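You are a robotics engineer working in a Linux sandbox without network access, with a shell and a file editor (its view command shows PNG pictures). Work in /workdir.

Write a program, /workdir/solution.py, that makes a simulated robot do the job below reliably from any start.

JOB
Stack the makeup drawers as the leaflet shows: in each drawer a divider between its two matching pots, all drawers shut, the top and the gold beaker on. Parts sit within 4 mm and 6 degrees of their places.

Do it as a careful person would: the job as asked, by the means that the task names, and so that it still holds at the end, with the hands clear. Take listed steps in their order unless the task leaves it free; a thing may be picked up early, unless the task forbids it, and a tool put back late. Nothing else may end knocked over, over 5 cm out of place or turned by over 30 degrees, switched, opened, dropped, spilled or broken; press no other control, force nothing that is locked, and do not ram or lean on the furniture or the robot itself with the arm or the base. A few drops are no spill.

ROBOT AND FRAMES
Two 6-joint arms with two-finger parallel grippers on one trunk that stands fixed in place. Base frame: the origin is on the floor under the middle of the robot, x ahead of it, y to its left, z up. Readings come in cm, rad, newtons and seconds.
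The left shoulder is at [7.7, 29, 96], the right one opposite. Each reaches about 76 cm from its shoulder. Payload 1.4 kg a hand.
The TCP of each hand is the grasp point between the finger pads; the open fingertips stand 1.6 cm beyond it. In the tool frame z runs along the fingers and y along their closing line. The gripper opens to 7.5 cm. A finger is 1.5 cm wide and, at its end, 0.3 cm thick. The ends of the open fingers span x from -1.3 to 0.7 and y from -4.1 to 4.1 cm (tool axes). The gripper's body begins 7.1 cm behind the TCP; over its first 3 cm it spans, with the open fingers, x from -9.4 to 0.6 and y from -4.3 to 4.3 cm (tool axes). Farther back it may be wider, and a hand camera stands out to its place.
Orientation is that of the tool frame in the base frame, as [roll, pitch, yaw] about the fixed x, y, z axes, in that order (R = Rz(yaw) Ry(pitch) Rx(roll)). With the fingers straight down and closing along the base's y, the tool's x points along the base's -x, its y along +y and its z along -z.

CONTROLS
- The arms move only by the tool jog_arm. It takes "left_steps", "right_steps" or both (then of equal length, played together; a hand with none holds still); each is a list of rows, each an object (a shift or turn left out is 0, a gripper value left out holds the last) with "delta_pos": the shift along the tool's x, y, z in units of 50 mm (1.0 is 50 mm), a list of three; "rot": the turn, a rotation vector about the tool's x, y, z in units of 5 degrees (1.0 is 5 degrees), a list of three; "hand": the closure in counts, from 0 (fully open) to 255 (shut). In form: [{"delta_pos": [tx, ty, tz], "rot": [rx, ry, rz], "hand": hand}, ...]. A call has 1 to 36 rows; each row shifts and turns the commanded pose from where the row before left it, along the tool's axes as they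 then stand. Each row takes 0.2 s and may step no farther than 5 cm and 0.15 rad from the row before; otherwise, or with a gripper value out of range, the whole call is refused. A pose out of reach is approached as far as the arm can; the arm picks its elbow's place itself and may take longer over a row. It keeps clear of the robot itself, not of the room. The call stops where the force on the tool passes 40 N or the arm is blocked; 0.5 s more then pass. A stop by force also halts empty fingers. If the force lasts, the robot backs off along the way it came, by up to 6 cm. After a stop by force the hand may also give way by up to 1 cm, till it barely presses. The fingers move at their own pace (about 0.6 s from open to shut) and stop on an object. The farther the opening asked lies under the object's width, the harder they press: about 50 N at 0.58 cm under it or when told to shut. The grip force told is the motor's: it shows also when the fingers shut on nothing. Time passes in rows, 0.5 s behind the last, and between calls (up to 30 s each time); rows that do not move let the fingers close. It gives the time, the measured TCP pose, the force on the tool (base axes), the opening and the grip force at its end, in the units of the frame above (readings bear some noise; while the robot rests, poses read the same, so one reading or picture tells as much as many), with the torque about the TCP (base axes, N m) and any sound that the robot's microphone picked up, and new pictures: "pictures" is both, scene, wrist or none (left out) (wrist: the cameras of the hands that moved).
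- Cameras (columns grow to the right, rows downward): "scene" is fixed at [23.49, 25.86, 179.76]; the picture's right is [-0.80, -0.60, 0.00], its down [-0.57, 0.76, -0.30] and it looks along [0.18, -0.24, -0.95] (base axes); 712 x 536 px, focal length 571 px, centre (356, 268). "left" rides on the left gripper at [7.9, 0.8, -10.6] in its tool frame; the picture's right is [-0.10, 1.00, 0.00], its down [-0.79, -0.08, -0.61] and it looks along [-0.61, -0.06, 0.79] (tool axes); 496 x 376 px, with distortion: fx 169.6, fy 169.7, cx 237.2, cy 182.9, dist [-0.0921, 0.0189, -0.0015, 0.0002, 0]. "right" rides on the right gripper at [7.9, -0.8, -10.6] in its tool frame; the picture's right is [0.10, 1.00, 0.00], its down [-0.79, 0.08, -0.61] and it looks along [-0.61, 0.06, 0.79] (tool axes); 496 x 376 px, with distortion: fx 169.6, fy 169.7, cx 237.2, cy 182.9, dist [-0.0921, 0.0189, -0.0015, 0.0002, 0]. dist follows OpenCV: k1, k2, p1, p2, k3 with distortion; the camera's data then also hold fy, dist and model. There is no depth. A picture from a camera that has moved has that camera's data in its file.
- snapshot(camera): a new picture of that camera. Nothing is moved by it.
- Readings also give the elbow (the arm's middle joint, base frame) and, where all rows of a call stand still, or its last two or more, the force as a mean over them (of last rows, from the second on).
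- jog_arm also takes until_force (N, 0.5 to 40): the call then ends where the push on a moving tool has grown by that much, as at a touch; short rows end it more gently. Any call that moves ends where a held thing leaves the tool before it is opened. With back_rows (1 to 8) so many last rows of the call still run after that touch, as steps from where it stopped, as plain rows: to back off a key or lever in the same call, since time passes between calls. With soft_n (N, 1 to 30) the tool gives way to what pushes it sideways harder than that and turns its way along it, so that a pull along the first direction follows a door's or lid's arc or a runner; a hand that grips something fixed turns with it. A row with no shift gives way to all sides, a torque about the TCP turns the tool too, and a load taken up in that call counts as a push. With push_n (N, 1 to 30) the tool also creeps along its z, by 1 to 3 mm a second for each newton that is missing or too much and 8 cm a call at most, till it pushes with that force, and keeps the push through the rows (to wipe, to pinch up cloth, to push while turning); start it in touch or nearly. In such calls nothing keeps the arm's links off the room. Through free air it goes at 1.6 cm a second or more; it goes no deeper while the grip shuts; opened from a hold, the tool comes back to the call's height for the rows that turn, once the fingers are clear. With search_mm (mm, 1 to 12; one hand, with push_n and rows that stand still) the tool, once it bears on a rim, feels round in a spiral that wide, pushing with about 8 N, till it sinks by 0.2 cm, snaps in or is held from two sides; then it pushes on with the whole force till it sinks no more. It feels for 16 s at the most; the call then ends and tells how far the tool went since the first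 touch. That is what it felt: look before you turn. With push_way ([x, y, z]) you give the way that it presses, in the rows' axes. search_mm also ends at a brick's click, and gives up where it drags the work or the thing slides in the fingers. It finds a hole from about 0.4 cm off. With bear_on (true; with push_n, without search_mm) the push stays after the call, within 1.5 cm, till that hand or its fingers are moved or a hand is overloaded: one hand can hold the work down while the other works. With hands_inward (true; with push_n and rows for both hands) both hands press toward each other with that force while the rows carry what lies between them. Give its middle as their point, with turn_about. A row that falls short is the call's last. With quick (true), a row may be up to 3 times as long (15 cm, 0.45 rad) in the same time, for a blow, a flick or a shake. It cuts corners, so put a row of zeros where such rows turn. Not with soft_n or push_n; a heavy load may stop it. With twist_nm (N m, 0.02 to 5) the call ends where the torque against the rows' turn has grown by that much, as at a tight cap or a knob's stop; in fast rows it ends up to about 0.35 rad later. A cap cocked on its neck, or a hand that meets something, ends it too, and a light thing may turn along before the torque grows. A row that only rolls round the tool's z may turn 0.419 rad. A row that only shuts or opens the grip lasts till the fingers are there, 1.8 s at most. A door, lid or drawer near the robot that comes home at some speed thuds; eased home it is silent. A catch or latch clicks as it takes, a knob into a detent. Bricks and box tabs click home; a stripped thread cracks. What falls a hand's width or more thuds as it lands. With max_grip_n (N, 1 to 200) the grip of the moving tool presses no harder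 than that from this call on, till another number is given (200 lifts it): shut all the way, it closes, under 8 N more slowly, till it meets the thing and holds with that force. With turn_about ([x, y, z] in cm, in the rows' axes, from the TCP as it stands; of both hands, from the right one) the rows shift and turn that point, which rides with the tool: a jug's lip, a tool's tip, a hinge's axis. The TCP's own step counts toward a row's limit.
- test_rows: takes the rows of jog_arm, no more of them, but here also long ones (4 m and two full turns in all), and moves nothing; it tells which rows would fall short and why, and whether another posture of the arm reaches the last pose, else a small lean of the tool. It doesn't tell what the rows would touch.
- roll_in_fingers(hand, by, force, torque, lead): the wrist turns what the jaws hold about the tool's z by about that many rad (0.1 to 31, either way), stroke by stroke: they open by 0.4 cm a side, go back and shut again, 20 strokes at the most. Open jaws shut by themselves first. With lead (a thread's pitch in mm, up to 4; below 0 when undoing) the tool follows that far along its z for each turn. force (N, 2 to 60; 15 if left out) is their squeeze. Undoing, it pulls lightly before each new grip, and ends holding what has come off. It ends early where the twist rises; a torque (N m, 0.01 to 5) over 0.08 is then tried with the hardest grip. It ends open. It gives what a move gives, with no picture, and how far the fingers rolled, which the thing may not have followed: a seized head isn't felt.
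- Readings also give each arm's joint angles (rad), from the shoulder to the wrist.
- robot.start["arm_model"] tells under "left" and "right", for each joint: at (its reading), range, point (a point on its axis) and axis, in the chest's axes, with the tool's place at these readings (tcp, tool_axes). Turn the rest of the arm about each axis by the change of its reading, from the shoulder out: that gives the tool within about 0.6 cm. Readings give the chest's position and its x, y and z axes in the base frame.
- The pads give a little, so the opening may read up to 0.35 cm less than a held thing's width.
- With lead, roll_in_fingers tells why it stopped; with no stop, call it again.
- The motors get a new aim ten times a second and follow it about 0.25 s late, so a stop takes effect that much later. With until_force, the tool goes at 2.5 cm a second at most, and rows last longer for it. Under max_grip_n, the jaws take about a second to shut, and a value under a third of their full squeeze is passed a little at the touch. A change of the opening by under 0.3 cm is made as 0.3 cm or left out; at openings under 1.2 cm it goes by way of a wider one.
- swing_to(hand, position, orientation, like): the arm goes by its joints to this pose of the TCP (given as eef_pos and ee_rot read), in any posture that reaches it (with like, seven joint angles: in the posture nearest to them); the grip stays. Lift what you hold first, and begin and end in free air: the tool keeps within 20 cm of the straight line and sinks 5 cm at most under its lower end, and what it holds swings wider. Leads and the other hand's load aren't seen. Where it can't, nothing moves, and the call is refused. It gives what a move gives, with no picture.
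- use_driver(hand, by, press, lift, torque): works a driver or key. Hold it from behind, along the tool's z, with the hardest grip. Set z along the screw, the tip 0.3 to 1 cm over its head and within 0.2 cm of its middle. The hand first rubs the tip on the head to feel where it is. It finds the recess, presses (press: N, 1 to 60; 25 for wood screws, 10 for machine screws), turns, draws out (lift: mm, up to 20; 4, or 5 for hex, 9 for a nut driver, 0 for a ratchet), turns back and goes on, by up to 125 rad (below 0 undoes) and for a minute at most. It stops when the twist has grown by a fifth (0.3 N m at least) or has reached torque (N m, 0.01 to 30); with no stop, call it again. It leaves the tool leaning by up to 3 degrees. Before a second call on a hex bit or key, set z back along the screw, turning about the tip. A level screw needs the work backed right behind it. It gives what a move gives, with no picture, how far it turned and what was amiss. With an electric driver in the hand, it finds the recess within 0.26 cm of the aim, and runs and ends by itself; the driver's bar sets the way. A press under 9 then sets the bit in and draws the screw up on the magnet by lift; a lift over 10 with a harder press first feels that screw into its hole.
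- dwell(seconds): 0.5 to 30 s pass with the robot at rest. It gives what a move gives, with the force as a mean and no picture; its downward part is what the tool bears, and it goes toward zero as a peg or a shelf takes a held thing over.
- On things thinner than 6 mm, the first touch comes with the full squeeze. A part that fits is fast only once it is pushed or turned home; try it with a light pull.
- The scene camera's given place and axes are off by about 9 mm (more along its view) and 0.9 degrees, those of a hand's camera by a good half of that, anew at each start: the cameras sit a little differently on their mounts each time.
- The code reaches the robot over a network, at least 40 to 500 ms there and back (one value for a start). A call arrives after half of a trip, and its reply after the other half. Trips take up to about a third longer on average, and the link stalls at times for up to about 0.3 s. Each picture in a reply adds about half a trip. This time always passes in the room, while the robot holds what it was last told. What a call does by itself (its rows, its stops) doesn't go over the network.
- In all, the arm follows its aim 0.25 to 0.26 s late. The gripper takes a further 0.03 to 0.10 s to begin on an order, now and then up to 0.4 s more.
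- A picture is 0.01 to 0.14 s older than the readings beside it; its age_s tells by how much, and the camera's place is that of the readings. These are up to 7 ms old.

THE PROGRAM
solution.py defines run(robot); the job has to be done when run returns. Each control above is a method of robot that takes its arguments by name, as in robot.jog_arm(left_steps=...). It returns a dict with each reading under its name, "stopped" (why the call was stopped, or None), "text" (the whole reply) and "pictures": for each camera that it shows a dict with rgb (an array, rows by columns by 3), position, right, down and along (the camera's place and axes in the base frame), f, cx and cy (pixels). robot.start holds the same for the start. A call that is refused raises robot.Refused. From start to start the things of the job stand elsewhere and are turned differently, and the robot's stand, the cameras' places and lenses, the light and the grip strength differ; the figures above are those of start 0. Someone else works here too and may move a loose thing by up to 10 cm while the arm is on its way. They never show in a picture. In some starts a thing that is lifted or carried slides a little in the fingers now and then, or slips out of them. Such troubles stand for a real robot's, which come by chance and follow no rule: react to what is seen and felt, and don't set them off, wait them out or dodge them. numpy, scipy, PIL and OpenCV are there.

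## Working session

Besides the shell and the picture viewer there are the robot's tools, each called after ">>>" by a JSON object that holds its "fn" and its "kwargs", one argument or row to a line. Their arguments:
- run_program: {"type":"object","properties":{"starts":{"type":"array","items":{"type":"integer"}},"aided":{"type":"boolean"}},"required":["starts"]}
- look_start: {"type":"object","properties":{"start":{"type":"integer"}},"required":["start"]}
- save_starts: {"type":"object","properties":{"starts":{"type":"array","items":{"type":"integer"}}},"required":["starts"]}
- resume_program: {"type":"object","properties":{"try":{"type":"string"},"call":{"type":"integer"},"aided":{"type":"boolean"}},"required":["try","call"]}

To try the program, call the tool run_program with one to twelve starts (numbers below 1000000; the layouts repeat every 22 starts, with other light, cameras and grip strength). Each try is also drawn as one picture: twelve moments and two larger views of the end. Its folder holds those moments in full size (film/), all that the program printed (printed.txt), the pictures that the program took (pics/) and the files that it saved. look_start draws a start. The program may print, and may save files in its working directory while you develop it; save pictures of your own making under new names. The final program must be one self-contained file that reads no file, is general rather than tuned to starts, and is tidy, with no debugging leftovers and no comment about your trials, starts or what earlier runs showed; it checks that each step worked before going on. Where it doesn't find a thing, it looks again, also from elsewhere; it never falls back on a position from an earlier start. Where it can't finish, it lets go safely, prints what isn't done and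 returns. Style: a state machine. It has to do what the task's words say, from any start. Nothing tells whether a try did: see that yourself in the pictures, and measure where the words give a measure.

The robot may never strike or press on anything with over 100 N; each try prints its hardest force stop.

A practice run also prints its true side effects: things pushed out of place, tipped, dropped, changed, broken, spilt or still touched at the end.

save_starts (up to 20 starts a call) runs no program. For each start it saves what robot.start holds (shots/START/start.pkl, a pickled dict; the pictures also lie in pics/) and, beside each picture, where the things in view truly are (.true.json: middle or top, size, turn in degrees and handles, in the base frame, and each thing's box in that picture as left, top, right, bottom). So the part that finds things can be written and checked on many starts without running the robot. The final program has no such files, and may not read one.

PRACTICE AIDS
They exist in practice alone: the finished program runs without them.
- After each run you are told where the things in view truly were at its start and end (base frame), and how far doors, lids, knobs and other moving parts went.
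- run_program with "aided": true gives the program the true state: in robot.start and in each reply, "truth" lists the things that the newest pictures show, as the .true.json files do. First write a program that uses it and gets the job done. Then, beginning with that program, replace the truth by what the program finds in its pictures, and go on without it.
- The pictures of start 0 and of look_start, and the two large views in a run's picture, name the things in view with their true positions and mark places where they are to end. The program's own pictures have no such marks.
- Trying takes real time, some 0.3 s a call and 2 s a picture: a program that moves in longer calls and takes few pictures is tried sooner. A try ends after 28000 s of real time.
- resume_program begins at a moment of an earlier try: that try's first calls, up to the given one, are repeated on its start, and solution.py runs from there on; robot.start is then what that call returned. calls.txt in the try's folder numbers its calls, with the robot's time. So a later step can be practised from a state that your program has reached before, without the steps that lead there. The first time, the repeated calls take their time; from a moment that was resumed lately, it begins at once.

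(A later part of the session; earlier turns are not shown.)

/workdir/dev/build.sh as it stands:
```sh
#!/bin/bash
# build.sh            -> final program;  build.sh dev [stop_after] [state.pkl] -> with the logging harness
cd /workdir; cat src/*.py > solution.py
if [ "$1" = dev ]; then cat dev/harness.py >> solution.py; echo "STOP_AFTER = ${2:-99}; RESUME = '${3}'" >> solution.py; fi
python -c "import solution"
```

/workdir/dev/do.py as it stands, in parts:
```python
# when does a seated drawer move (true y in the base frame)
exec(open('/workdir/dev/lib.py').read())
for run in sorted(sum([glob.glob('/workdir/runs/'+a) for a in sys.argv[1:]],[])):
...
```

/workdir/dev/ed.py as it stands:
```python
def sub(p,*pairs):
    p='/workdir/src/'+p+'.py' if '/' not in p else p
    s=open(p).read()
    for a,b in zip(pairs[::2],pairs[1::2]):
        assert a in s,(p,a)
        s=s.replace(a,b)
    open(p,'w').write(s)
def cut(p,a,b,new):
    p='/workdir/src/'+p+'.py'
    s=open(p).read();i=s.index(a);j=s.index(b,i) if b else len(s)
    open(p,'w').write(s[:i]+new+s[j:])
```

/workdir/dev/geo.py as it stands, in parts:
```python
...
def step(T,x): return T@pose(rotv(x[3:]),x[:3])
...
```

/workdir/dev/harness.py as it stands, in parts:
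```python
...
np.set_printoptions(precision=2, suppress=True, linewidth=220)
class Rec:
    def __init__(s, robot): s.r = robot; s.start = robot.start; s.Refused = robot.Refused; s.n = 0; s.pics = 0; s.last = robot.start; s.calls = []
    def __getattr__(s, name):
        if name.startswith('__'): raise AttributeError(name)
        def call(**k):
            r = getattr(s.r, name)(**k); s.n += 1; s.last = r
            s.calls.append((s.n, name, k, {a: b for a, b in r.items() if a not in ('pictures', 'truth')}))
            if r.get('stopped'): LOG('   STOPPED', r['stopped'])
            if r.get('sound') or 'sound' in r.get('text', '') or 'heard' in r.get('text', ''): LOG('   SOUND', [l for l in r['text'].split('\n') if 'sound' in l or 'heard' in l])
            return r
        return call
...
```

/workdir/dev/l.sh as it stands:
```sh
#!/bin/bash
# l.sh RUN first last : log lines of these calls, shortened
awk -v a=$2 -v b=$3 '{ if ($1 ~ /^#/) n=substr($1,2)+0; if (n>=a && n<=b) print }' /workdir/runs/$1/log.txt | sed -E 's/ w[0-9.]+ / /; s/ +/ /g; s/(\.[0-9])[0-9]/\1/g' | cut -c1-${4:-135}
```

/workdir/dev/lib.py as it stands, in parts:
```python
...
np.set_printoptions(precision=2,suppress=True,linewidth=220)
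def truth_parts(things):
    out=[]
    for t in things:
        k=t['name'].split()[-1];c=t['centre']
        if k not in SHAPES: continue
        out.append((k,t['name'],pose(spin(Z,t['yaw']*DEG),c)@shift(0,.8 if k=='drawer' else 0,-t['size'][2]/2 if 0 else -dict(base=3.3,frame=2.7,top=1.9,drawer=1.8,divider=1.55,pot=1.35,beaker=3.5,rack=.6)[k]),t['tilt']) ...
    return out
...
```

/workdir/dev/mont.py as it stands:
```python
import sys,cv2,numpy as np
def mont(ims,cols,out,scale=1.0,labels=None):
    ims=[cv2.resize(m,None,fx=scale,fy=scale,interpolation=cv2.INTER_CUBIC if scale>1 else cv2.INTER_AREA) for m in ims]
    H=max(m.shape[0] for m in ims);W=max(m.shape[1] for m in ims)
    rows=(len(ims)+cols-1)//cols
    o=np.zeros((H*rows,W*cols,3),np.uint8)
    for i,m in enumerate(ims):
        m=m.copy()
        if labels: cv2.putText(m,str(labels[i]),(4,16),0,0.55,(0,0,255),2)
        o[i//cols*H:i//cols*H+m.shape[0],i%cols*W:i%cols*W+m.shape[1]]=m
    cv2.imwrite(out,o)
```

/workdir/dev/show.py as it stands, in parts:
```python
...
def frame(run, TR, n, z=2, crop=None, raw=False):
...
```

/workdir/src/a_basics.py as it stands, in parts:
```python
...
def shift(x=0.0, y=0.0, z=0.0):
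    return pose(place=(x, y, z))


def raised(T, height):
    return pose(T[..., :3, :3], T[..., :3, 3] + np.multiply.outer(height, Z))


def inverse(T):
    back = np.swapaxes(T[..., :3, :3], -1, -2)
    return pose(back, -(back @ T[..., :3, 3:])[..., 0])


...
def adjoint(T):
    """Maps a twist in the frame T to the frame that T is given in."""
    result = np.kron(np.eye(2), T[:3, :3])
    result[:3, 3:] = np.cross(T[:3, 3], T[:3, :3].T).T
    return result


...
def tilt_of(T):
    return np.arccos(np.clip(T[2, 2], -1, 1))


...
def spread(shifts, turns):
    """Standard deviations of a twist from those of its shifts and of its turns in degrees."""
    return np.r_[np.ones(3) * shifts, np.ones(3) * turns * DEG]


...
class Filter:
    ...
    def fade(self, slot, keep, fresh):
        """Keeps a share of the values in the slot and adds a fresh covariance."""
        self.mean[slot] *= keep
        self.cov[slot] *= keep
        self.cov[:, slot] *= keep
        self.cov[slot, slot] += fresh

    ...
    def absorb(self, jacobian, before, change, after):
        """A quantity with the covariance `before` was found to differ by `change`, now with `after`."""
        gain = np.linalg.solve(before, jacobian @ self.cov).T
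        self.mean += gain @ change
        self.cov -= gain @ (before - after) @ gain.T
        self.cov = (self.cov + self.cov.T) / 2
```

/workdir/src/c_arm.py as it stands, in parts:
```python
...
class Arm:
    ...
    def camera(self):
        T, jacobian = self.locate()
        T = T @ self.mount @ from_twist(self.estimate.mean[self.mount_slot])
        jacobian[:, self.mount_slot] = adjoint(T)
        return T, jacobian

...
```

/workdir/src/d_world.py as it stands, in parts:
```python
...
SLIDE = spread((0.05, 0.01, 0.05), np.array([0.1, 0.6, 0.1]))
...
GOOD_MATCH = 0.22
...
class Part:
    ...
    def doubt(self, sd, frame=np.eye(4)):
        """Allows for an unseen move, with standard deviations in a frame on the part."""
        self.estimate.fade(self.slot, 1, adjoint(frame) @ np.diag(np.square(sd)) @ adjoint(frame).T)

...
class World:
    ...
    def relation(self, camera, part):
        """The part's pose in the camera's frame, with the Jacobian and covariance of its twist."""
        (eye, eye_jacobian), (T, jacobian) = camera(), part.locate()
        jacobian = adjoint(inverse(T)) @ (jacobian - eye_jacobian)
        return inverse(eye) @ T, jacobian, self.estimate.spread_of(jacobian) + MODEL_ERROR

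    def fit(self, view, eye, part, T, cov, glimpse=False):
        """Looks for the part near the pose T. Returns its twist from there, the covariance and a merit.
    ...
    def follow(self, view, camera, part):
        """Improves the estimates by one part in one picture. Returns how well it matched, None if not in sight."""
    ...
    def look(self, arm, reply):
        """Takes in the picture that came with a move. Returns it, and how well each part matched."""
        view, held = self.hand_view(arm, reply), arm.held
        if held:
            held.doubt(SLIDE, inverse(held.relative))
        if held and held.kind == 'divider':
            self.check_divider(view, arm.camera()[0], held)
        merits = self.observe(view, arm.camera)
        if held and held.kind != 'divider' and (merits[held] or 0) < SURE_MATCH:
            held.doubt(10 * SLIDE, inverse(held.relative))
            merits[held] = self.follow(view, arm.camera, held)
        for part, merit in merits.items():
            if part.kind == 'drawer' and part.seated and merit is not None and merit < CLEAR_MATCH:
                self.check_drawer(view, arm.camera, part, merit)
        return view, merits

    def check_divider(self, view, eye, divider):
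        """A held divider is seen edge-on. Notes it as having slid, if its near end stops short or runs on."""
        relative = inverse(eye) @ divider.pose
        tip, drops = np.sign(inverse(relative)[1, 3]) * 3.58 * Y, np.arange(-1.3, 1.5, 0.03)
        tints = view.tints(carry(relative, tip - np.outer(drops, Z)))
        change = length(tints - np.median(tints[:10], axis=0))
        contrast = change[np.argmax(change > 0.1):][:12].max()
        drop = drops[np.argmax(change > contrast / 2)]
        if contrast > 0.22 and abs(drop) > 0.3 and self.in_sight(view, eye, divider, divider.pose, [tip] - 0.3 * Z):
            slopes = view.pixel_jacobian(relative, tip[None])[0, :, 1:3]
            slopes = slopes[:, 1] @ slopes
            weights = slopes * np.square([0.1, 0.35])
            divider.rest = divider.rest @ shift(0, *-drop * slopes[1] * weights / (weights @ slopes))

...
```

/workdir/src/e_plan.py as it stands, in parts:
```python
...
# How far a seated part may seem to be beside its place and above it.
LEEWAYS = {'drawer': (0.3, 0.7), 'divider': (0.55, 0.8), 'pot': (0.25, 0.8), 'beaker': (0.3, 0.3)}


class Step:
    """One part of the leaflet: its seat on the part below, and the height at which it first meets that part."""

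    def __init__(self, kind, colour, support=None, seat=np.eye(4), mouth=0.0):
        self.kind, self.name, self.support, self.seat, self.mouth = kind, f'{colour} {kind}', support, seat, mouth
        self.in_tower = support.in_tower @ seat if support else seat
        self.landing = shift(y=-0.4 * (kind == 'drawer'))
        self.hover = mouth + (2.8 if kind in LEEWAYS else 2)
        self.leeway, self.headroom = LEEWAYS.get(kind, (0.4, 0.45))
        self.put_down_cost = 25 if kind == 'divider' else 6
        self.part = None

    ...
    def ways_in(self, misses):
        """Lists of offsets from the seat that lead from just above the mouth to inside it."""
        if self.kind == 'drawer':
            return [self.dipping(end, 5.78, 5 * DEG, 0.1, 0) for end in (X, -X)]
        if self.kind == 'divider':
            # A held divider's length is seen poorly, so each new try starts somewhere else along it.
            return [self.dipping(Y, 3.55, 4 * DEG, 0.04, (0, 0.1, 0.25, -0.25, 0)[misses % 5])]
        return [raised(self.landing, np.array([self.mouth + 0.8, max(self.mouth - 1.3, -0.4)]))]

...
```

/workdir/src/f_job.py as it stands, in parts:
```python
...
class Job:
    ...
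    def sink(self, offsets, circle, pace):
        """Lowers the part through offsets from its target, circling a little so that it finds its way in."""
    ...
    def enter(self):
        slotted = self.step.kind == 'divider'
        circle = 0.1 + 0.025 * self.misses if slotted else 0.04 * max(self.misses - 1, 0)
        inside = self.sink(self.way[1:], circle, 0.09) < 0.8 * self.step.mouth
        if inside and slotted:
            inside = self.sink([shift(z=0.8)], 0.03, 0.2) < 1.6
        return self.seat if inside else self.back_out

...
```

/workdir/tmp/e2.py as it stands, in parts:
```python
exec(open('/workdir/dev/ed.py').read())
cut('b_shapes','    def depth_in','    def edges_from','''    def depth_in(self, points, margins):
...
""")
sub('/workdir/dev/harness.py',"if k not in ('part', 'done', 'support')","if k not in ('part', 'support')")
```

```bash
cd /workdir/dev; ./l.sh 020_start146 205 256 150 | cut -c1-150
```

```text
 #205 lift r Fz-2 off-0.4 P@g 279.7 -28.9 -79.7/-0.2 -0.2 -66.1 hand -0.5 0.0 -1.7/-0.0 0.0 -0.0 TRUE 281.3 -28.5 -79.3 -106 t1 | po*59 dr48
 #206 bring r Fz-2 off0.2 P@g 2.3 -2.8 62.6/0.1 -0.3 -0.3 hand -0.5 0.1 -1.7/-0.0 0.4 0.0 TRUE 1.9 -3.4 63.7 -40 t0 | dr49 po*65
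 #207 line_up r Fz1 off0.4 P@g 0.6 -0.5 41.4/0.1 -0.6 0.2 TRUE 0.2 -0.7 41.7 -40 t1 | dr50 po*62
 #208 enter r Fz1 off0.3 P@g -0.7 -0.0 18.9/0.0 -0.3 0.3 TRUE -1.0 0.0 19.7 -40 t0 | dr44 po*49
 #209 seat r Fz0 off0.1 P@g -0.9 -0.3 2.5/0.1 0.2 0.1 TRUE -0.8 -0.9 3.7 -40 t0 | dr40 po*39
 #210 seat r Fz-2 off0.0 P@g -0.8 -0.4 4.6/0.0 0.3 0.2 TRUE -0.8 -0.9 5.7 -40 t0 | dr44 po*45
 #211 seat r Fz0 off0.4 P@g -4.8 0.1 4.9/-0.0 11.7 0.1 TRUE -1.0 0.0 1.7 -40 t0 | dr40 po*33
 #212 seat r Fz-1 off0.5 P@g -0.2 0.6 10.0/0.5 -0.7 0.4 TRUE -1.0 0.0 4.7 -40 t11 | dr51 po*35
 #213 seat r Fz2 off0.4 P@g 1.4 0.6 10.6/0.3 -0.3 -0.0 TRUE -1.0 0.0 3.7 -41 t10 | dr51 po*36
 #214 seat r Fz5 off1.3 P@g 6.5 0.9 5.6/-0.2 -3.9 -0.2 TRUE -1.0 0.0 3.7 -41 t9 | dr49 po*43
 #215 seat r Fz1 off0.4 P@g -1.4 0.9 7.6/0.2 2.0 -0.1 TRUE -6.4 0.8 2.7 -40 t6 | dr48 po*35
 #216 seat r Fz1 off1.1 P@g -0.3 1.0 8.4/0.2 0.6 -0.1 TRUE -6.4 0.8 3.7 -40 t7 | dr48
 #217 seat r Fz7 off1.9 P@g 1.7 0.6 10.2/-0.3 0.5 -0.3 TRUE -5.4 1.0 2.7 -41 t7 | dr45 po*29
 #218 seat r Fz2 off1.7 P@g 2.5 0.1 10.1/-0.6 0.3 -0.3 TRUE -5.4 1.0 2.7 -41 t7 | dr43 po*29
 #219 seat r Fz7 off2.1 P@g 2.3 0.0 10.2/-0.5 0.3 -0.3 TRUE -5.4 1.0 2.7 -41 t7 | dr43 po*21
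 #220 seat r Fz9 off2.3 P@g 6.6 -0.3 15.2/-0.4 -1.4 -0.4 TRUE -5.4 1.0 2.7 -41 t7 | dr45 po*27
 #221 seat r Fz11 off2.8 P@g 6.7 -0.1 13.7/-0.0 -2.0 -0.6 TRUE -5.4 1.0 2.7 -41 t7 | dr43 po*37
 #222 seat r Fz9 off2.1 P@g 6.3 0.2 12.2/0.4 -0.1 -0.3 TRUE -6.6 1.7 2.7 -40 t6 | dr40 po*37
 #223 seat r Fz13 off3.8 P@g 6.6 1.6 10.7/-0.3 -0.3 -0.8 TRUE -6.6 1.7 2.7 -41 t6 | dr33 po*45
 #224 seat r Fz13 off4.0 P@g 6.6 2.1 10.4/0.1 -0.1 -0.9 TRUE -6.6 1.7 2.7 -41 t6 | dr35 po*42
 #225 seat r Fz13 off4.5 P@g 6.0 2.4 10.5/0.3 -0.3 -0.9 TRUE -5.9 2.9 2.7 -41 t6 | dr31 po*40
 #226 seat r Fz16 off5.1 P@g 5.0 3.5 9.6/0.5 1.0 -1.0 TRUE -7.1 3.7 1.7 -40 t4 | dr30 po*39
 #227 back_ou r Fz-1 off-0.2 P@g 7.6 2.5 14.0/-0.9 -8.3 -1.4 hand 7.8 0.3 -12.8/-2.1 1.4 1.5 TRUE -5.9 2.9 7.7 -40 t4 | dr44 po*40
 #228 line_up r Fz-0 off-1.2 P@g 7.1 -3.8 13.8/-1.6 -3.5 -0.1 TRUE -6.4 -3.4 7.7 -38 t2 | dr42 po*45
 #229 line_up r Fz-0 off-1.6 P@g 0.6 -2.4 23.2/-1.5 -0.5 -0.3 TRUE -6.8 -1.4 19.7 -39 t3 | dr41 po*33
 #230 line_up r Fz0 off-0.7 P@g -4.7 1.5 37.3/0.5 0.8 0.2 TRUE -9.8 2.0 35.7 -38 t4 | dr45 po*56
 #231 line_up r Fz-2 off-0.4 P@g -7.7 2.1 39.9/1.0 1.7 0.5 TRUE -10.7 1.7 38.7 -38 t4 | dr45 po*62
 #232 line_up r Fz0 off0.6 P@g -8.7 2.2 38.5/0.7 1.5 0.5 TRUE -11.7 1.5 37.7 -38 t4 | dr46 po*63
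 #233 enter r Fz8 off2.2 P@g -7.9 1.4 32.6/0.7 1.8 0.4 TRUE -9.5 1.0 32.7 -38 t4 | dr41 po*63
 #234 back_ou r Fz-2 off-0.1 P@g -9.0 1.4 38.8/0.7 1.9 0.4 hand 1.0 -0.1 -3.7/-1.4 -1.8 1.0 TRUE -10.5 0.8 38.7 -38 t4 | dr47 po*60
 #235 line_up r Fz1 off0.3 P@g -5.9 0.1 37.0/-0.0 0.7 0.5 TRUE -7.1 -0.5 36.7 -38 t2 | dr45 po*61
 #236 line_up r Fz-1 off-0.7 P@g -1.4 -0.2 37.7/-0.2 0.0 0.1 TRUE -3.0 -0.5 36.7 -38 t2 | dr39 po*59
 #237 enter r Fz-0 off-0.4 P@g -2.9 0.3 21.1/0.3 0.4 0.2 TRUE -4.2 0.3 20.7 -38 t2 | dr40 po*44
 #238 seat r Fz2 off0.5 P@g -1.6 0.7 1.8/0.2 0.4 0.2 TRUE -3.2 0.5 1.7 -38 t2 | dr38 po*35
 #239 seat r Fz-0 off-0.3 P@g -1.4 0.7 6.1/0.0 0.8 0.2 TRUE -3.2 0.5 6.7 -38 t2 | dr40 po*33
 #240 seat r Fz-0 off0.2 P@g -1.5 0.2 1.3/0.1 -0.1 0.0 TRUE -3.0 -0.5 1.7 -38 t1 | dr39 po*43
 #241 seat r Fz-1 off-0.7 P@g -1.2 -3.1 2.9/-0.5 0.4 0.3 TRUE -3.2 -3.6 2.7 -38 t1 | dr39 po*50
 #242 seat r Fz-0 off0.2 P@g 1.5 0.4 3.0/0.2 -0.4 -0.1 TRUE -0.1 0.3 3.7 -38 t1 | dr38 po*57
 #243 seat r Fz1 off0.5 P@g -1.6 1.0 1.5/0.0 0.1 0.1 TRUE -3.2 0.5 1.7 -38 t1 | dr41 po*44
 #244 seat r Fz0 off-0.5 P@g 0.3 -0.5 4.9/0.1 0.4 0.1 TRUE -1.8 -1.2 4.7 -38 t1 | dr41 po*58
 #245 seat r Fz2 off0.5 P@g -1.8 1.3 1.4/0.0 0.1 0.0 TRUE -3.2 0.5 1.7 -38 t1 | dr40 po*45
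 #246 seat r Fz-1 off-0.7 P@g 0.7 -1.2 2.4/-0.4 -0.5 0.1 TRUE -1.8 -1.2 1.7 -38 t1 | dr39 po*51
 #247 seat r Fz-1 off-0.5 P@g -1.7 0.5 6.2/0.4 0.9 0.1 TRUE -3.2 0.5 5.7 -38 t2 | dr39 po*41
 #248 seat r Fz-2 off0.2 P@g -0.8 1.0 3.3/0.1 -0.0 0.1 TRUE -3.2 0.5 2.7 -38 t1 | dr37 po*47
 #249 seat r Fz-0 off-0.5 P@g -0.3 -0.4 4.0/-0.1 0.1 0.0 TRUE -3.0 -0.5 3.7 -38 t1 | dr36 po*48
 #250 seat r Fz0 off0.5 P@g -1.1 0.5 1.6/0.1 -0.1 0.2 TRUE -3.2 0.5 1.7 -38 t1 | dr39 po*42
 #252 release r Fz-1 off0.2 P@g -1.4 0.5 1.7/0.1 -0.9 0.2 TRUE -3.2 0.5 0.7 -38 t0 | dr42 po*49
APPROACH pink pot at 11 cm right at [ 46.6 -33.7 74.8] yaw -138 grip [0.6 0. 2.6] tilt 19 cost 0.5 spot None
 #253 approac r Fz-0 off0.2 T@g -1.4 4.0 55.3/0.4 -0.0 -0.1 | po*50
 #254 approac r Fz0 off0.2 T@g -3.9 -0.8 33.2/-0.4 0.4 0.6 | po*48
 #255 approac r Fz-1 off-0.3 T@g 0.0 1.7 34.7/0.1 -0.1 -0.3 | po*51
 #256 grasp r Fz1 off0.2 T@g -0.4 -0.4 -0.3/-0.2 -0.1 0.2 | po*45
```

```bash
cd /workdir/dev; cat > /tmp/e.py <<'E'
exec(open('/workdir/dev/ed.py').read())
sub('d_world', """            held.doubt(10 * SLIDE, inverse(held.relative))
            merits[held] = self.follow(view, arm.camera, held)
""", """            self.check_load(view, arm.camera, held, merits[held] or 0)
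""", """    def check_divider(self, view, eye, divider):
""", '''    def check_load(self, view, camera, part, merit):
        """Notes a held part as having slid in the fingers, if the picture matches clearly better that way."""
        slide = covariance(10 * SLIDE, inverse(part.relative))
        result = self.fit(view, camera()[0], part, part.pose, self.relation(camera, part)[2] + slide, glimpse=True)
        slid = result and result[2] > max(merit + 0.1, GOOD_MATCH)
        if slid or merit < GOOD_MATCH:
            part.doubt(10 * SLIDE, inverse(part.relative))
        if slid:
            self.estimate.absorb(*self.relation(camera, part)[1:], *result[:2])

    def check_divider(self, view, eye, divider):
''', "self.estimate.fade(self.slot, 1, adjoint(frame) @ np.diag(np.square(sd)) @ adjoint(frame).T)", "self.estimate.fade(self.slot, 1, covariance(sd, frame))")
sub('e_plan', "self.landing = shift(y=-0.4 * (kind == 'drawer'))", "self.landing = shift(y=LANDINGS.get(kind, 0))",
 "LEEWAYS = {'drawer'", "LEEWAYS = {'drawer'",
 "\n\n\nclass Step:", "\n# A drawer lands short of its place and slides shut. A divider bears on the back wall, which keeps the drawer shut.\nLANDINGS = {'drawer': -0.4, 'divider': 0.18}\n\n\nclass Step:",
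 "(0, 0.1, 0.25, -0.25, 0)[misses % 5]", "(-0.15, -0.05, 0.1, -0.4, -0.15)[misses % 5]")
sub('f_job', "self.sink([shift(z=0.8)], 0.03, 0.2)", "self.sink([raised(self.step.landing, 0.8)], 0.03, 0.2)")
E
python3 /tmp/e.py; cat ../src/a_basics.py; grep -n "np.diag(spread\|np.diag(doubt" ../src/*.py | cut -c1-170; grep -hE ' (enter|seat) ' ../runs/020*/log.txt ../runs/019*/log.txt| grep -oE 'po\*[0-9]+' | cut -c4- | sort -n | awk '{a[NR]=$1} END {print NR, a[1],a[5],a[10],a[20],a[40],a[int(NR/2)]}'
```

```text
"""Builds the drawer tower of the leaflet with a two-armed robot.

Parts are found in the scene picture and followed in the hand cameras by their edges. One Kalman
filter holds the parts' poses together with the errors of both arms and all cameras. A state
machine fetches each part, guides it home by sight, and checks the result before it goes on.
Lengths are in cm and angles in rad. A pose is a 4 x 4 matrix, a twist is (shift, turn).
"""
import itertools

import cv2
import numpy as np
from scipy.spatial.transform import Rotation

DEG = np.pi / 180
X, Y, Z = np.eye(3)
MAT_TOP = 74.8
TABLE_TOP = 74.0


# ---------------------------------------------------------------------------------- geometry

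def turn(vector):
    """Rotation matrices of one or many rotation vectors."""
    vector = np.array(vector, float)
    return Rotation.from_rotvec(vector.reshape(-1, 3)).as_matrix().reshape(vector.shape + (3,))


def spin(axis, angle):
    return turn(np.multiply.outer(angle, axis))


def pose(rotation=np.eye(3), place=(0, 0, 0)):
    """One pose, or an array of poses where rotation or place is an array."""
    place = np.asarray(place, float)
    result = np.zeros(np.broadcast_shapes(rotation.shape[:-2], place.shape[:-1]) + (4, 4))
    result[..., :3, :3], result[..., :3, 3], result[..., 3, 3] = rotation, place, 1
    return result


def shift(x=0.0, y=0.0, z=0.0):
    return pose(place=(x, y, z))


def raised(T, height):
    return pose(T[..., :3, :3], T[..., :3, 3] + np.multiply.outer(height, Z))


def inverse(T):
    back = np.swapaxes(T[..., :3, :3], -1, -2)
    return pose(back, -(back @ T[..., :3, 3:])[..., 0])


def carry(T, points):
    """The points (n x 3) as moved by one pose or by each of many."""
    return points @ np.swapaxes(T[..., :3, :3], -1, -2) + T[..., None, :3, 3]


def from_twist(twist):
    return pose(turn(twist[..., 3:]), twist[..., :3])


def to_twist(T):
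    return np.r_[T[:3, 3], Rotation.from_matrix(T[:3, :3]).as_rotvec()]


def adjoint(T):
    """Maps a twist in the frame T to the frame that T is given in."""
    result = np.kron(np.eye(2), T[:3, :3])
    result[:3, 3:] = np.cross(T[:3, 3], T[:3, :3].T).T
    return result


def yaw_of(T):
    return np.arctan2(T[1, 0], T[0, 0])


def tilt_of(T):
    return np.arccos(np.clip(T[2, 2], -1, 1))


def length(vectors):
    return np.linalg.norm(vectors, axis=-1)


def nearest_rotation(matrix):
    u, _, v = np.linalg.svd(matrix)
    return u @ v


def spread(shifts, turns):
    """Standard deviations of a twist from those of its shifts and of its turns in degrees."""
    return np.r_[np.ones(3) * shifts, np.ones(3) * turns * DEG]


def line(start, end, step, turn_step=0.1):
    """Evenly spaced poses on the straight way from one pose to another, without the first."""
    twist = to_twist(inverse(start) @ end)
    count = int(max(length(twist[:3]) / step, length(twist[3:]) / turn_step)) + 1
    return list(start @ from_twist(np.outer(np.arange(1, count + 1) / count, twist)))


class Filter:
    """Mean and covariance of all that is estimated."""

    def __init__(self, size=320):
        self.mean = np.zeros(size)
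        self.cov = np.zeros((size, size))
        self.used = 0

    def add(self, sd):
        slot = slice(self.used, self.used + len(sd))
        self.used = slot.stop
        self.reset(slot, sd)
        return slot

    def reset(self, slot, sd):
        self.fade(slot, 0, np.diag(np.square(sd)))

    def fade(self, slot, keep, fresh):
        """Keeps a share of the values in the slot and adds a fresh covariance."""
        self.mean[slot] *= keep
        self.cov[slot] *= keep
        self.cov[:, slot] *= keep
        self.cov[slot, slot] += fresh

    def remap(self, slot, matrix):
        self.mean[slot] = matrix @ self.mean[slot]
        self.cov[slot] = matrix @ self.cov[slot]
        self.cov[:, slot] = self.cov[:, slot] @ matrix.T

    def jacobian(self, slot, block):
        result = np.zeros((len(block), len(self.mean)))
        result[:, slot] = block
        return result

    def spread_of(self, jacobian):
        return jacobian @ self.cov @ jacobian.T

    def absorb(self, jacobian, before, change, after):
        """A quantity with the covariance `before` was found to differ by `change`, now with `after`."""
        gain = np.linalg.solve(before, jacobian @ self.cov).T
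        self.mean += gain @ change
        self.cov -= gain @ (before - after) @ gain.T
        self.cov = (self.cov + self.cov.T) / 2

../src/d_world.py:16:DRAWN_OUT = np.diag(spread((0, 0.8, 0), 0) ** 2)
../src/d_world.py:17:MODEL_ERROR = np.diag(spread(0.015, 0.1) ** 2)
../src/d_world.py:222:        result = self.fit(view, eye, part, reverse, np.diag(spread(0.1, 1) ** 2))
../src/d_world.py:257:        after = np.linalg.inv(np.linalg.inv(cov) + np.diag(spread(0.25, 0.8) ** -2))
../src/d_world.py:280:        cov, relative = self.estimate.spread_of(jacobian) + np.diag(spread(0.04, 0.01) ** 2), inverse(eye) @ tool
../src/d_world.py:398:            result = self.fit(view, eye, part, T, np.diag(doubt ** 2))
536 21 33 36 41 45 60
```

```bash
cd /workdir/dev; cat > /tmp/e.py <<'E'
exec(open('/workdir/dev/ed.py').read())
sub('a_basics', "def line(start, end,", '''def covariance(sd, frame=np.eye(4)):
    """The covariance of a twist whose standard deviations are given in another frame."""
    return adjoint(frame) @ np.diag(np.square(sd)) @ adjoint(frame).T


def line(start, end,''', "TABLE_TOP = 74.0\n", "", "def tilt_of(T):\n    return np.arccos(np.clip(T[2, 2], -1, 1))\n\n\n", "")
sub('d_world', "np.diag(spread((0, 0.8, 0), 0) ** 2)", "covariance(spread((0, 0.8, 0), 0))", "np.diag(spread(0.015, 0.1) ** 2)", "covariance(spread(0.015, 0.1))",
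 "np.diag(spread(0.1, 1) ** 2)", "covariance(spread(0.1, 1))", "np.diag(spread(0.04, 0.01) ** 2)", "covariance(spread(0.04, 0.01))", "np.diag(doubt ** 2)", "covariance(doubt)")
sub('/workdir/dev/harness.py', "class Rec:", "def tilt_of(T): return np.arccos(np.clip(T[2, 2], -1, 1))\nclass Rec:")
sub('/workdir/dev/lib.py', "def truth_parts(", "def tilt_of(T): return np.arccos(np.clip(T[2, 2], -1, 1))\nTABLE_TOP=74.\ndef truth_parts(")
E
python3 /tmp/e.py; ./l.sh 020_start149 84 114 150 | cut -c1-140
```

```text
 #84 seat r Fz2 off0.1 P@g -0.8 0.3 -0.2/0.0 -0.1 0.2 TRUE -0.2 -0.0 0.7 88 t0 | dr45 po*71 dr34
 #86 release r Fz-0 off-0.8 P@g -0.5 0.3 -0.4/0.0 -0.5 0.2 TRUE -0.2 -0.0 0.7 88 t0 | dr62 po*66
APPROACH wood frame at 6 cm left at [62.9 14.9 74.7] yaw -90 grip [-6.5 -1.0 3.2] tilt 28 cost 0.7 spot None
 #88 approac l Fz1 off-0.1 T@g -2.9 -1.5 51.6/-0.4 -0.3 0.4 | fr*49
 #89 approac l Fz1 off0.4 T@g -2.0 1.4 38.4/-0.1 0.0 0.4 | fr*52
 #90 approac l Fz-1 off-0.2 T@g 0.8 0.4 35.4/-0.1 -0.0 0.0 | fr*52
 #91 grasp l Fz1 off0.4 T@g 0.8 -0.4 1.5/0.3 -0.1 -0.0 | fr*50
 #93 lift l Fz-2 off-1.5 P@g -234.9 -150.9 -33.7/-1.8 -1.3 75.1 hand -0.8 0.1 0.5/0.1 -0.1 -0.2 TRUE -234.1 -152.4 -34.0 75 t2 | fr*53
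 #94 bring l Fz-2 off-0.3 P@g -5.1 -1.1 27.9/0.2 0.8 0.2 hand -0.9 0.0 0.6/0.1 -0.2 -0.3 TRUE -4.4 -0.8 28.0 1 t1 | fr*48 ba49 di5
 #95 line_up l Fz-1 off-0.2 P@g -0.9 0.5 17.4/0.1 0.4 0.1 TRUE -1.0 0.3 18.0 1 t1 | fr*50 ba49 po26
 #96 line_up l Fz-0 off-0.2 P@g -0.2 -0.4 11.1/-0.1 0.1 0.0 TRUE 0.0 0.0 11.0 1 t1 | fr*50 ba49 dr21 po29 po35
 #97 enter l Fz2 off0.1 P@g -0.1 0.5 -0.4/0.3 -0.3 -0.0 TRUE 0.0 0.0 0.0 1 t0 | fr*51 ba49
 #99 release l Fz-1 off-0.8 P@g -0.3 0.0 -0.3/0.2 0.2 0.2 TRUE 0.0 0.0 0.0 1 t0 | fr*43 ba50
APPROACH blue drawer at 6 cm left at [51.3 14.9 74.8] yaw -90 grip [-2.0 -3.7 2.8] tilt 19 cost 1.9 spot None
 #101 approac l Fz-0 off-0.0 T@g 3.4 3.2 56.0/0.4 0.3 -1.4 | dr*49
 #102 approac l Fz1 off0.1 T@g 0.1 0.7 33.5/-0.2 0.1 -0.1 | dr*47
 #103 grasp l Fz0 off0.1 T@g -0.1 0.4 -0.3/0.1 0.1 0.3 | dr*43
 #105 lift l Fz-2 off-1.0 P@g -129.1 -176.7 -31.8/-0.8 -0.3 75.3 hand -0.5 -0.2 -2.3/-0.4 -0.2 -0.1 TRUE -130.0 -175.9 -32.5 75 t0 | dr*48
 #106 bring l Fz1 off-0.7 P@g 1.1 -7.7 70.8/-0.3 -0.5 0.4 hand -0.4 -0.3 -2.7/-0.5 -0.0 -0.1 TRUE 0.8 -6.8 70.5 0 t1 | dr*44 fr42
 #107 line_up l Fz-1 off-0.8 P@g -2.2 -6.2 50.5/-0.2 4.7 0.1 TRUE -1.1 -6.2 49.5 0 t5 | dr*46 fr49
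 #108 line_up l Fz0 off-0.4 P@g -3.0 -3.4 54.5/0.1 5.2 0.0 TRUE -2.2 -2.8 53.5 0 t5 | dr*46 fr44
 #110 enter l Fz2 off-0.0 P@g 0.0 -2.8 30.3/0.2 0.4 0.1 TRUE -0.9 -2.1 29.5 0 t0 | dr*46 fr33 ra33
 #111 seat l Fz2 off0.3 P@g 1.1 -5.2 1.2/-0.1 0.3 -0.1 TRUE 0.5 -4.6 0.5 -1 t0 | fr11 dr*47 ra30
 #112 slide_s l Fz-1 off-0.1 P@g 0.8 -0.4 1.3/-0.1 0.3 0.1 TRUE 0.9 0.5 0.5 0 t0 | fr24 dr*49
 #114 release l Fz-1 off-0.8 P@g 3.1 -0.1 3.9/0.3 0.1 -0.2 TRUE 0.9 0.5 0.5 0 t0 | fr44 dr*54 dr27
APPROACH blue drawer at 6 cm right at [43.1 -5.5 81.4] yaw -165 grip [-2.0 -3.7 2.8] tilt 19 cost 0.1 spot None
```

```bash
cd /workdir/dev; ./l.sh 020_start149 115 125 150 | cut -c1-140;  ./l.sh 020_start149 168 197 150 | cut -c1-140; python3 show.py 020_start149 110 111 112 114 z1.5 60,20,440,300
```

```text
 #116 approac r Fz1 off-0.4 T@g -2.1 3.5 53.0/-0.1 -0.0 0.2 | fr60 dr*61
 #117 approac r Fz2 off0.2 T@g -0.5 0.3 36.4/0.2 0.3 0.3 | fr37 dr*54
 #118 grasp r Fz0 off0.2 T@g -1.2 -0.5 0.6/0.1 -0.0 -0.0 | fr32 dr*48
 #120 slide_s r Fz1 off0.3 P@g 0.7 -1.4 1.5/-1.3 0.5 0.3 TRUE -1.3 0.1 0.5 0 t0 | fr33 dr*50
 #121 slide_s r Fz1 off0.2 P@g -0.2 -0.5 2.1/-0.5 -0.6 0.2 TRUE -1.3 0.1 1.5 0 t1 | fr23 dr*56
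 #123 release r Fz-1 off-0.8 P@g 1.6 1.0 3.0/0.8 -1.5 -0.7 TRUE -1.0 1.1 0.5 0 t0 | fr53 dr*56
APPROACH white divider at 7 cm right at [ 54.0 -24.1 75.1] yaw -90 grip [ 0. -0.5 3.1] tilt 10 cost 0.6 spot None
 #124 approac r Fz0 off-0.1 T@g -2.6 1.3 60.1/0.5 -0.0 -0.1 | di*57
 #125 approac r Fz0 off0.3 T@g -1.5 -0.9 33.5/0.2 0.2 0.4 | di*55
 #168 approac l Fz1 off-0.1 T@g 0.6 0.1 34.1/0.1 -0.1 0.1 | fr*28 fr61
 #169 grasp l Fz1 off-0.0 T@g 1.0 0.4 0.5/0.1 -0.2 0.1 | fr*49 fr63
 #171 lift l Fz-3 off-0.8 P@g 33.2 -160.1 -73.0/-1.8 -0.0 88.7 hand 0.7 0.2 0.2/-0.4 0.2 -0.3 TRUE 31.5 -160.2 -73.0 88 t2 | fr*54 fr62 di31
 #172 bring l Fz-0 off-0.8 P@g -4.3 -2.7 27.3/-0.4 0.8 0.7 hand 0.7 0.1 -0.0/-0.4 0.2 -0.4 TRUE -2.5 -1.3 27.0 0 t1 | fr*50 fr44
 #173 line_up l Fz-0 off-0.9 P@g -0.2 -1.4 10.2/-0.2 0.0 0.1 TRUE 1.0 -0.3 10.0 -1 t0 | fr*50 fr46 dr11 po17
 #174 line_up l Fz-4 off-0.7 P@g -1.0 -0.0 15.6/0.2 0.2 0.0 TRUE 0.3 1.0 15.0 -1 t0 | fr*49 fr46 po24 po22
 #175 line_up l Fz0 off-1.0 P@g 0.3 -0.8 6.7/-0.1 -0.1 0.3 TRUE 1.2 0.7 6.0 0 t1 | fr*48 fr49 po7
 #176 line_up l Fz-1 off-1.1 P@g 0.2 -0.4 8.3/0.0 -0.1 0.2 TRUE 1.2 0.7 8.0 -1 t0 | fr*49 fr45 dr11 po6
 #177 enter l Fz0 off0.3 P@g -1.0 1.9 7.7/0.7 0.4 -0.0 TRUE -0.1 3.2 7.0 -1 t0 | fr*46 fr45 dr23 po17 po23
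 #178 back_ou l Fz-3 off-0.9 P@g -0.8 2.4 18.6/0.8 0.4 0.0 hand 1.0 0.3 -1.1/-0.3 0.2 -0.6 TRUE -0.1 3.2 18.0 -1 t1 | fr*49 fr48 po33
 #179 line_up l Fz-2 off-0.4 P@g -0.6 1.3 20.2/0.4 0.4 0.2 TRUE 0.9 2.9 19.0 -1 t0 | fr*49 fr47 po35
 #180 line_up l Fz-1 off-0.4 P@g 0.6 0.9 16.8/0.1 -0.1 -0.2 TRUE 1.8 2.6 16.0 -1 t0 | fr*48 fr49 po28 po33
 #181 line_up l Fz-1 off-1.2 P@g 1.1 -0.4 10.7/-0.2 -0.3 0.1 TRUE 2.5 1.3 10.0 -1 t1 | fr*46 fr49 dr23 po20 po26
 #182 line_up l Fz-4 off-1.1 P@g 0.6 0.4 11.6/0.2 0.0 0.1 TRUE 1.5 1.6 11.0 -1 t0 | fr*46 fr47 po27 po30
 #183 enter l Fz5 off0.7 P@g -0.2 1.2 7.3/0.6 0.5 -0.2 TRUE 0.6 1.9 7.0 -1 t1 | fr*46 fr47 dr11 po16 po15
 #184 back_ou l Fz-2 off-0.6 P@g -0.9 1.2 20.6/0.6 0.6 -0.4 hand 1.0 0.3 -0.9/-0.2 0.3 -0.6 TRUE 0.6 1.9 20.0 -1 t0 | fr*48 fr46
 #185 line_up l Fz-1 off-0.5 P@g 0.0 -0.5 15.4/-0.1 0.1 -0.1 TRUE 1.2 0.7 14.0 -1 t0 | fr*48 fr47 po27 po23
 #186 line_up l Fz2 off-0.4 P@g -0.9 1.1 14.2/0.2 0.2 -0.1 TRUE -0.4 2.2 13.0 -1 t0 | fr*48 fr45 po23 po30
 #187 line_up l Fz-5 off-0.9 P@g -0.4 0.3 11.1/0.0 0.1 -0.1 TRUE 0.6 1.9 10.0 -1 t0 | fr*48 fr44 po25 po29
 #188 enter l Fz2 off0.8 P@g -1.3 1.2 7.5/0.9 0.2 -0.1 TRUE -0.4 2.2 7.0 -1 t1 | fr*47 fr52 dr12 po19 po17
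 #189 back_ou l Fz-2 off-0.5 P@g -1.5 1.0 19.7/0.8 0.2 -0.0 hand 1.0 0.3 -0.7/-0.2 0.2 -0.6 TRUE -0.4 2.2 19.0 -1 t0 | fr*48 fr46 po30
 #190 line_up l Fz-2 off-0.4 P@g -1.7 -0.4 16.7/-0.0 -0.0 0.2 TRUE -0.7 1.2 16.0 -1 t0 | fr*49 fr49 po25 po30
 #191 line_up l Fz-2 off-0.9 P@g -1.2 0.4 16.4/0.1 0.2 -0.1 TRUE 0.6 1.9 15.0 -1 t0 | fr*49 fr50 po21 po22
 #192 line_up l Fz0 off-1.0 P@g -0.3 -0.0 10.9/-0.1 0.0 -0.0 TRUE 0.3 1.0 10.0 -1 t0 | fr*48 fr46 po30 po28
 #193 enter l Fz-2 off-0.5 P@g -0.0 -0.4 0.4/0.3 0.0 0.2 TRUE 1.2 0.7 0.0 -0 t0 | fr*46 fr45 di24
 #195 release l Fz-1 off0.0 P@g -0.1 -0.1 -0.5/0.2 0.3 -0.0 TRUE 1.2 0.7 0.0 -0 t0 | fr*44 fr57
APPROACH pink drawer at 11 cm left at [38.6 32.1 74.8] yaw -90 grip [-2.0 -3.7 2.7 ] tilt 28 cost 0.8 spot None
 #196 approac l Fz-0 off-0.2 T@g -1.8 8.5 57.3/0.5 0.1 -0.3 | dr*52
 #197 approac l Fz2 off0.1 T@g -0.7 0.8 34.0/0.0 0.0 -0.1 | dr*42
```

View /workdir/tmp/s.png

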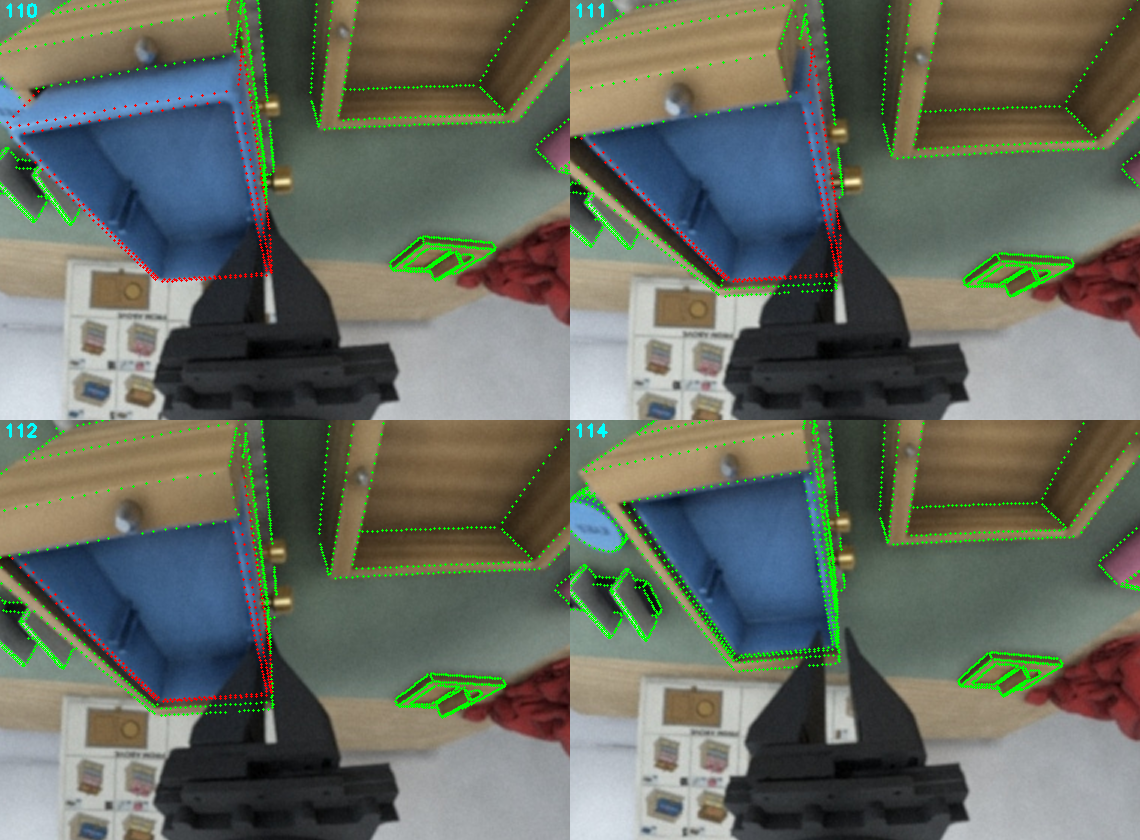

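```bash
cd /workdir/dev; ./build.sh dev; python3 -c "import ast;ast.parse(open('/workdir/solution.py').read())"
```

```text
(no output)
```

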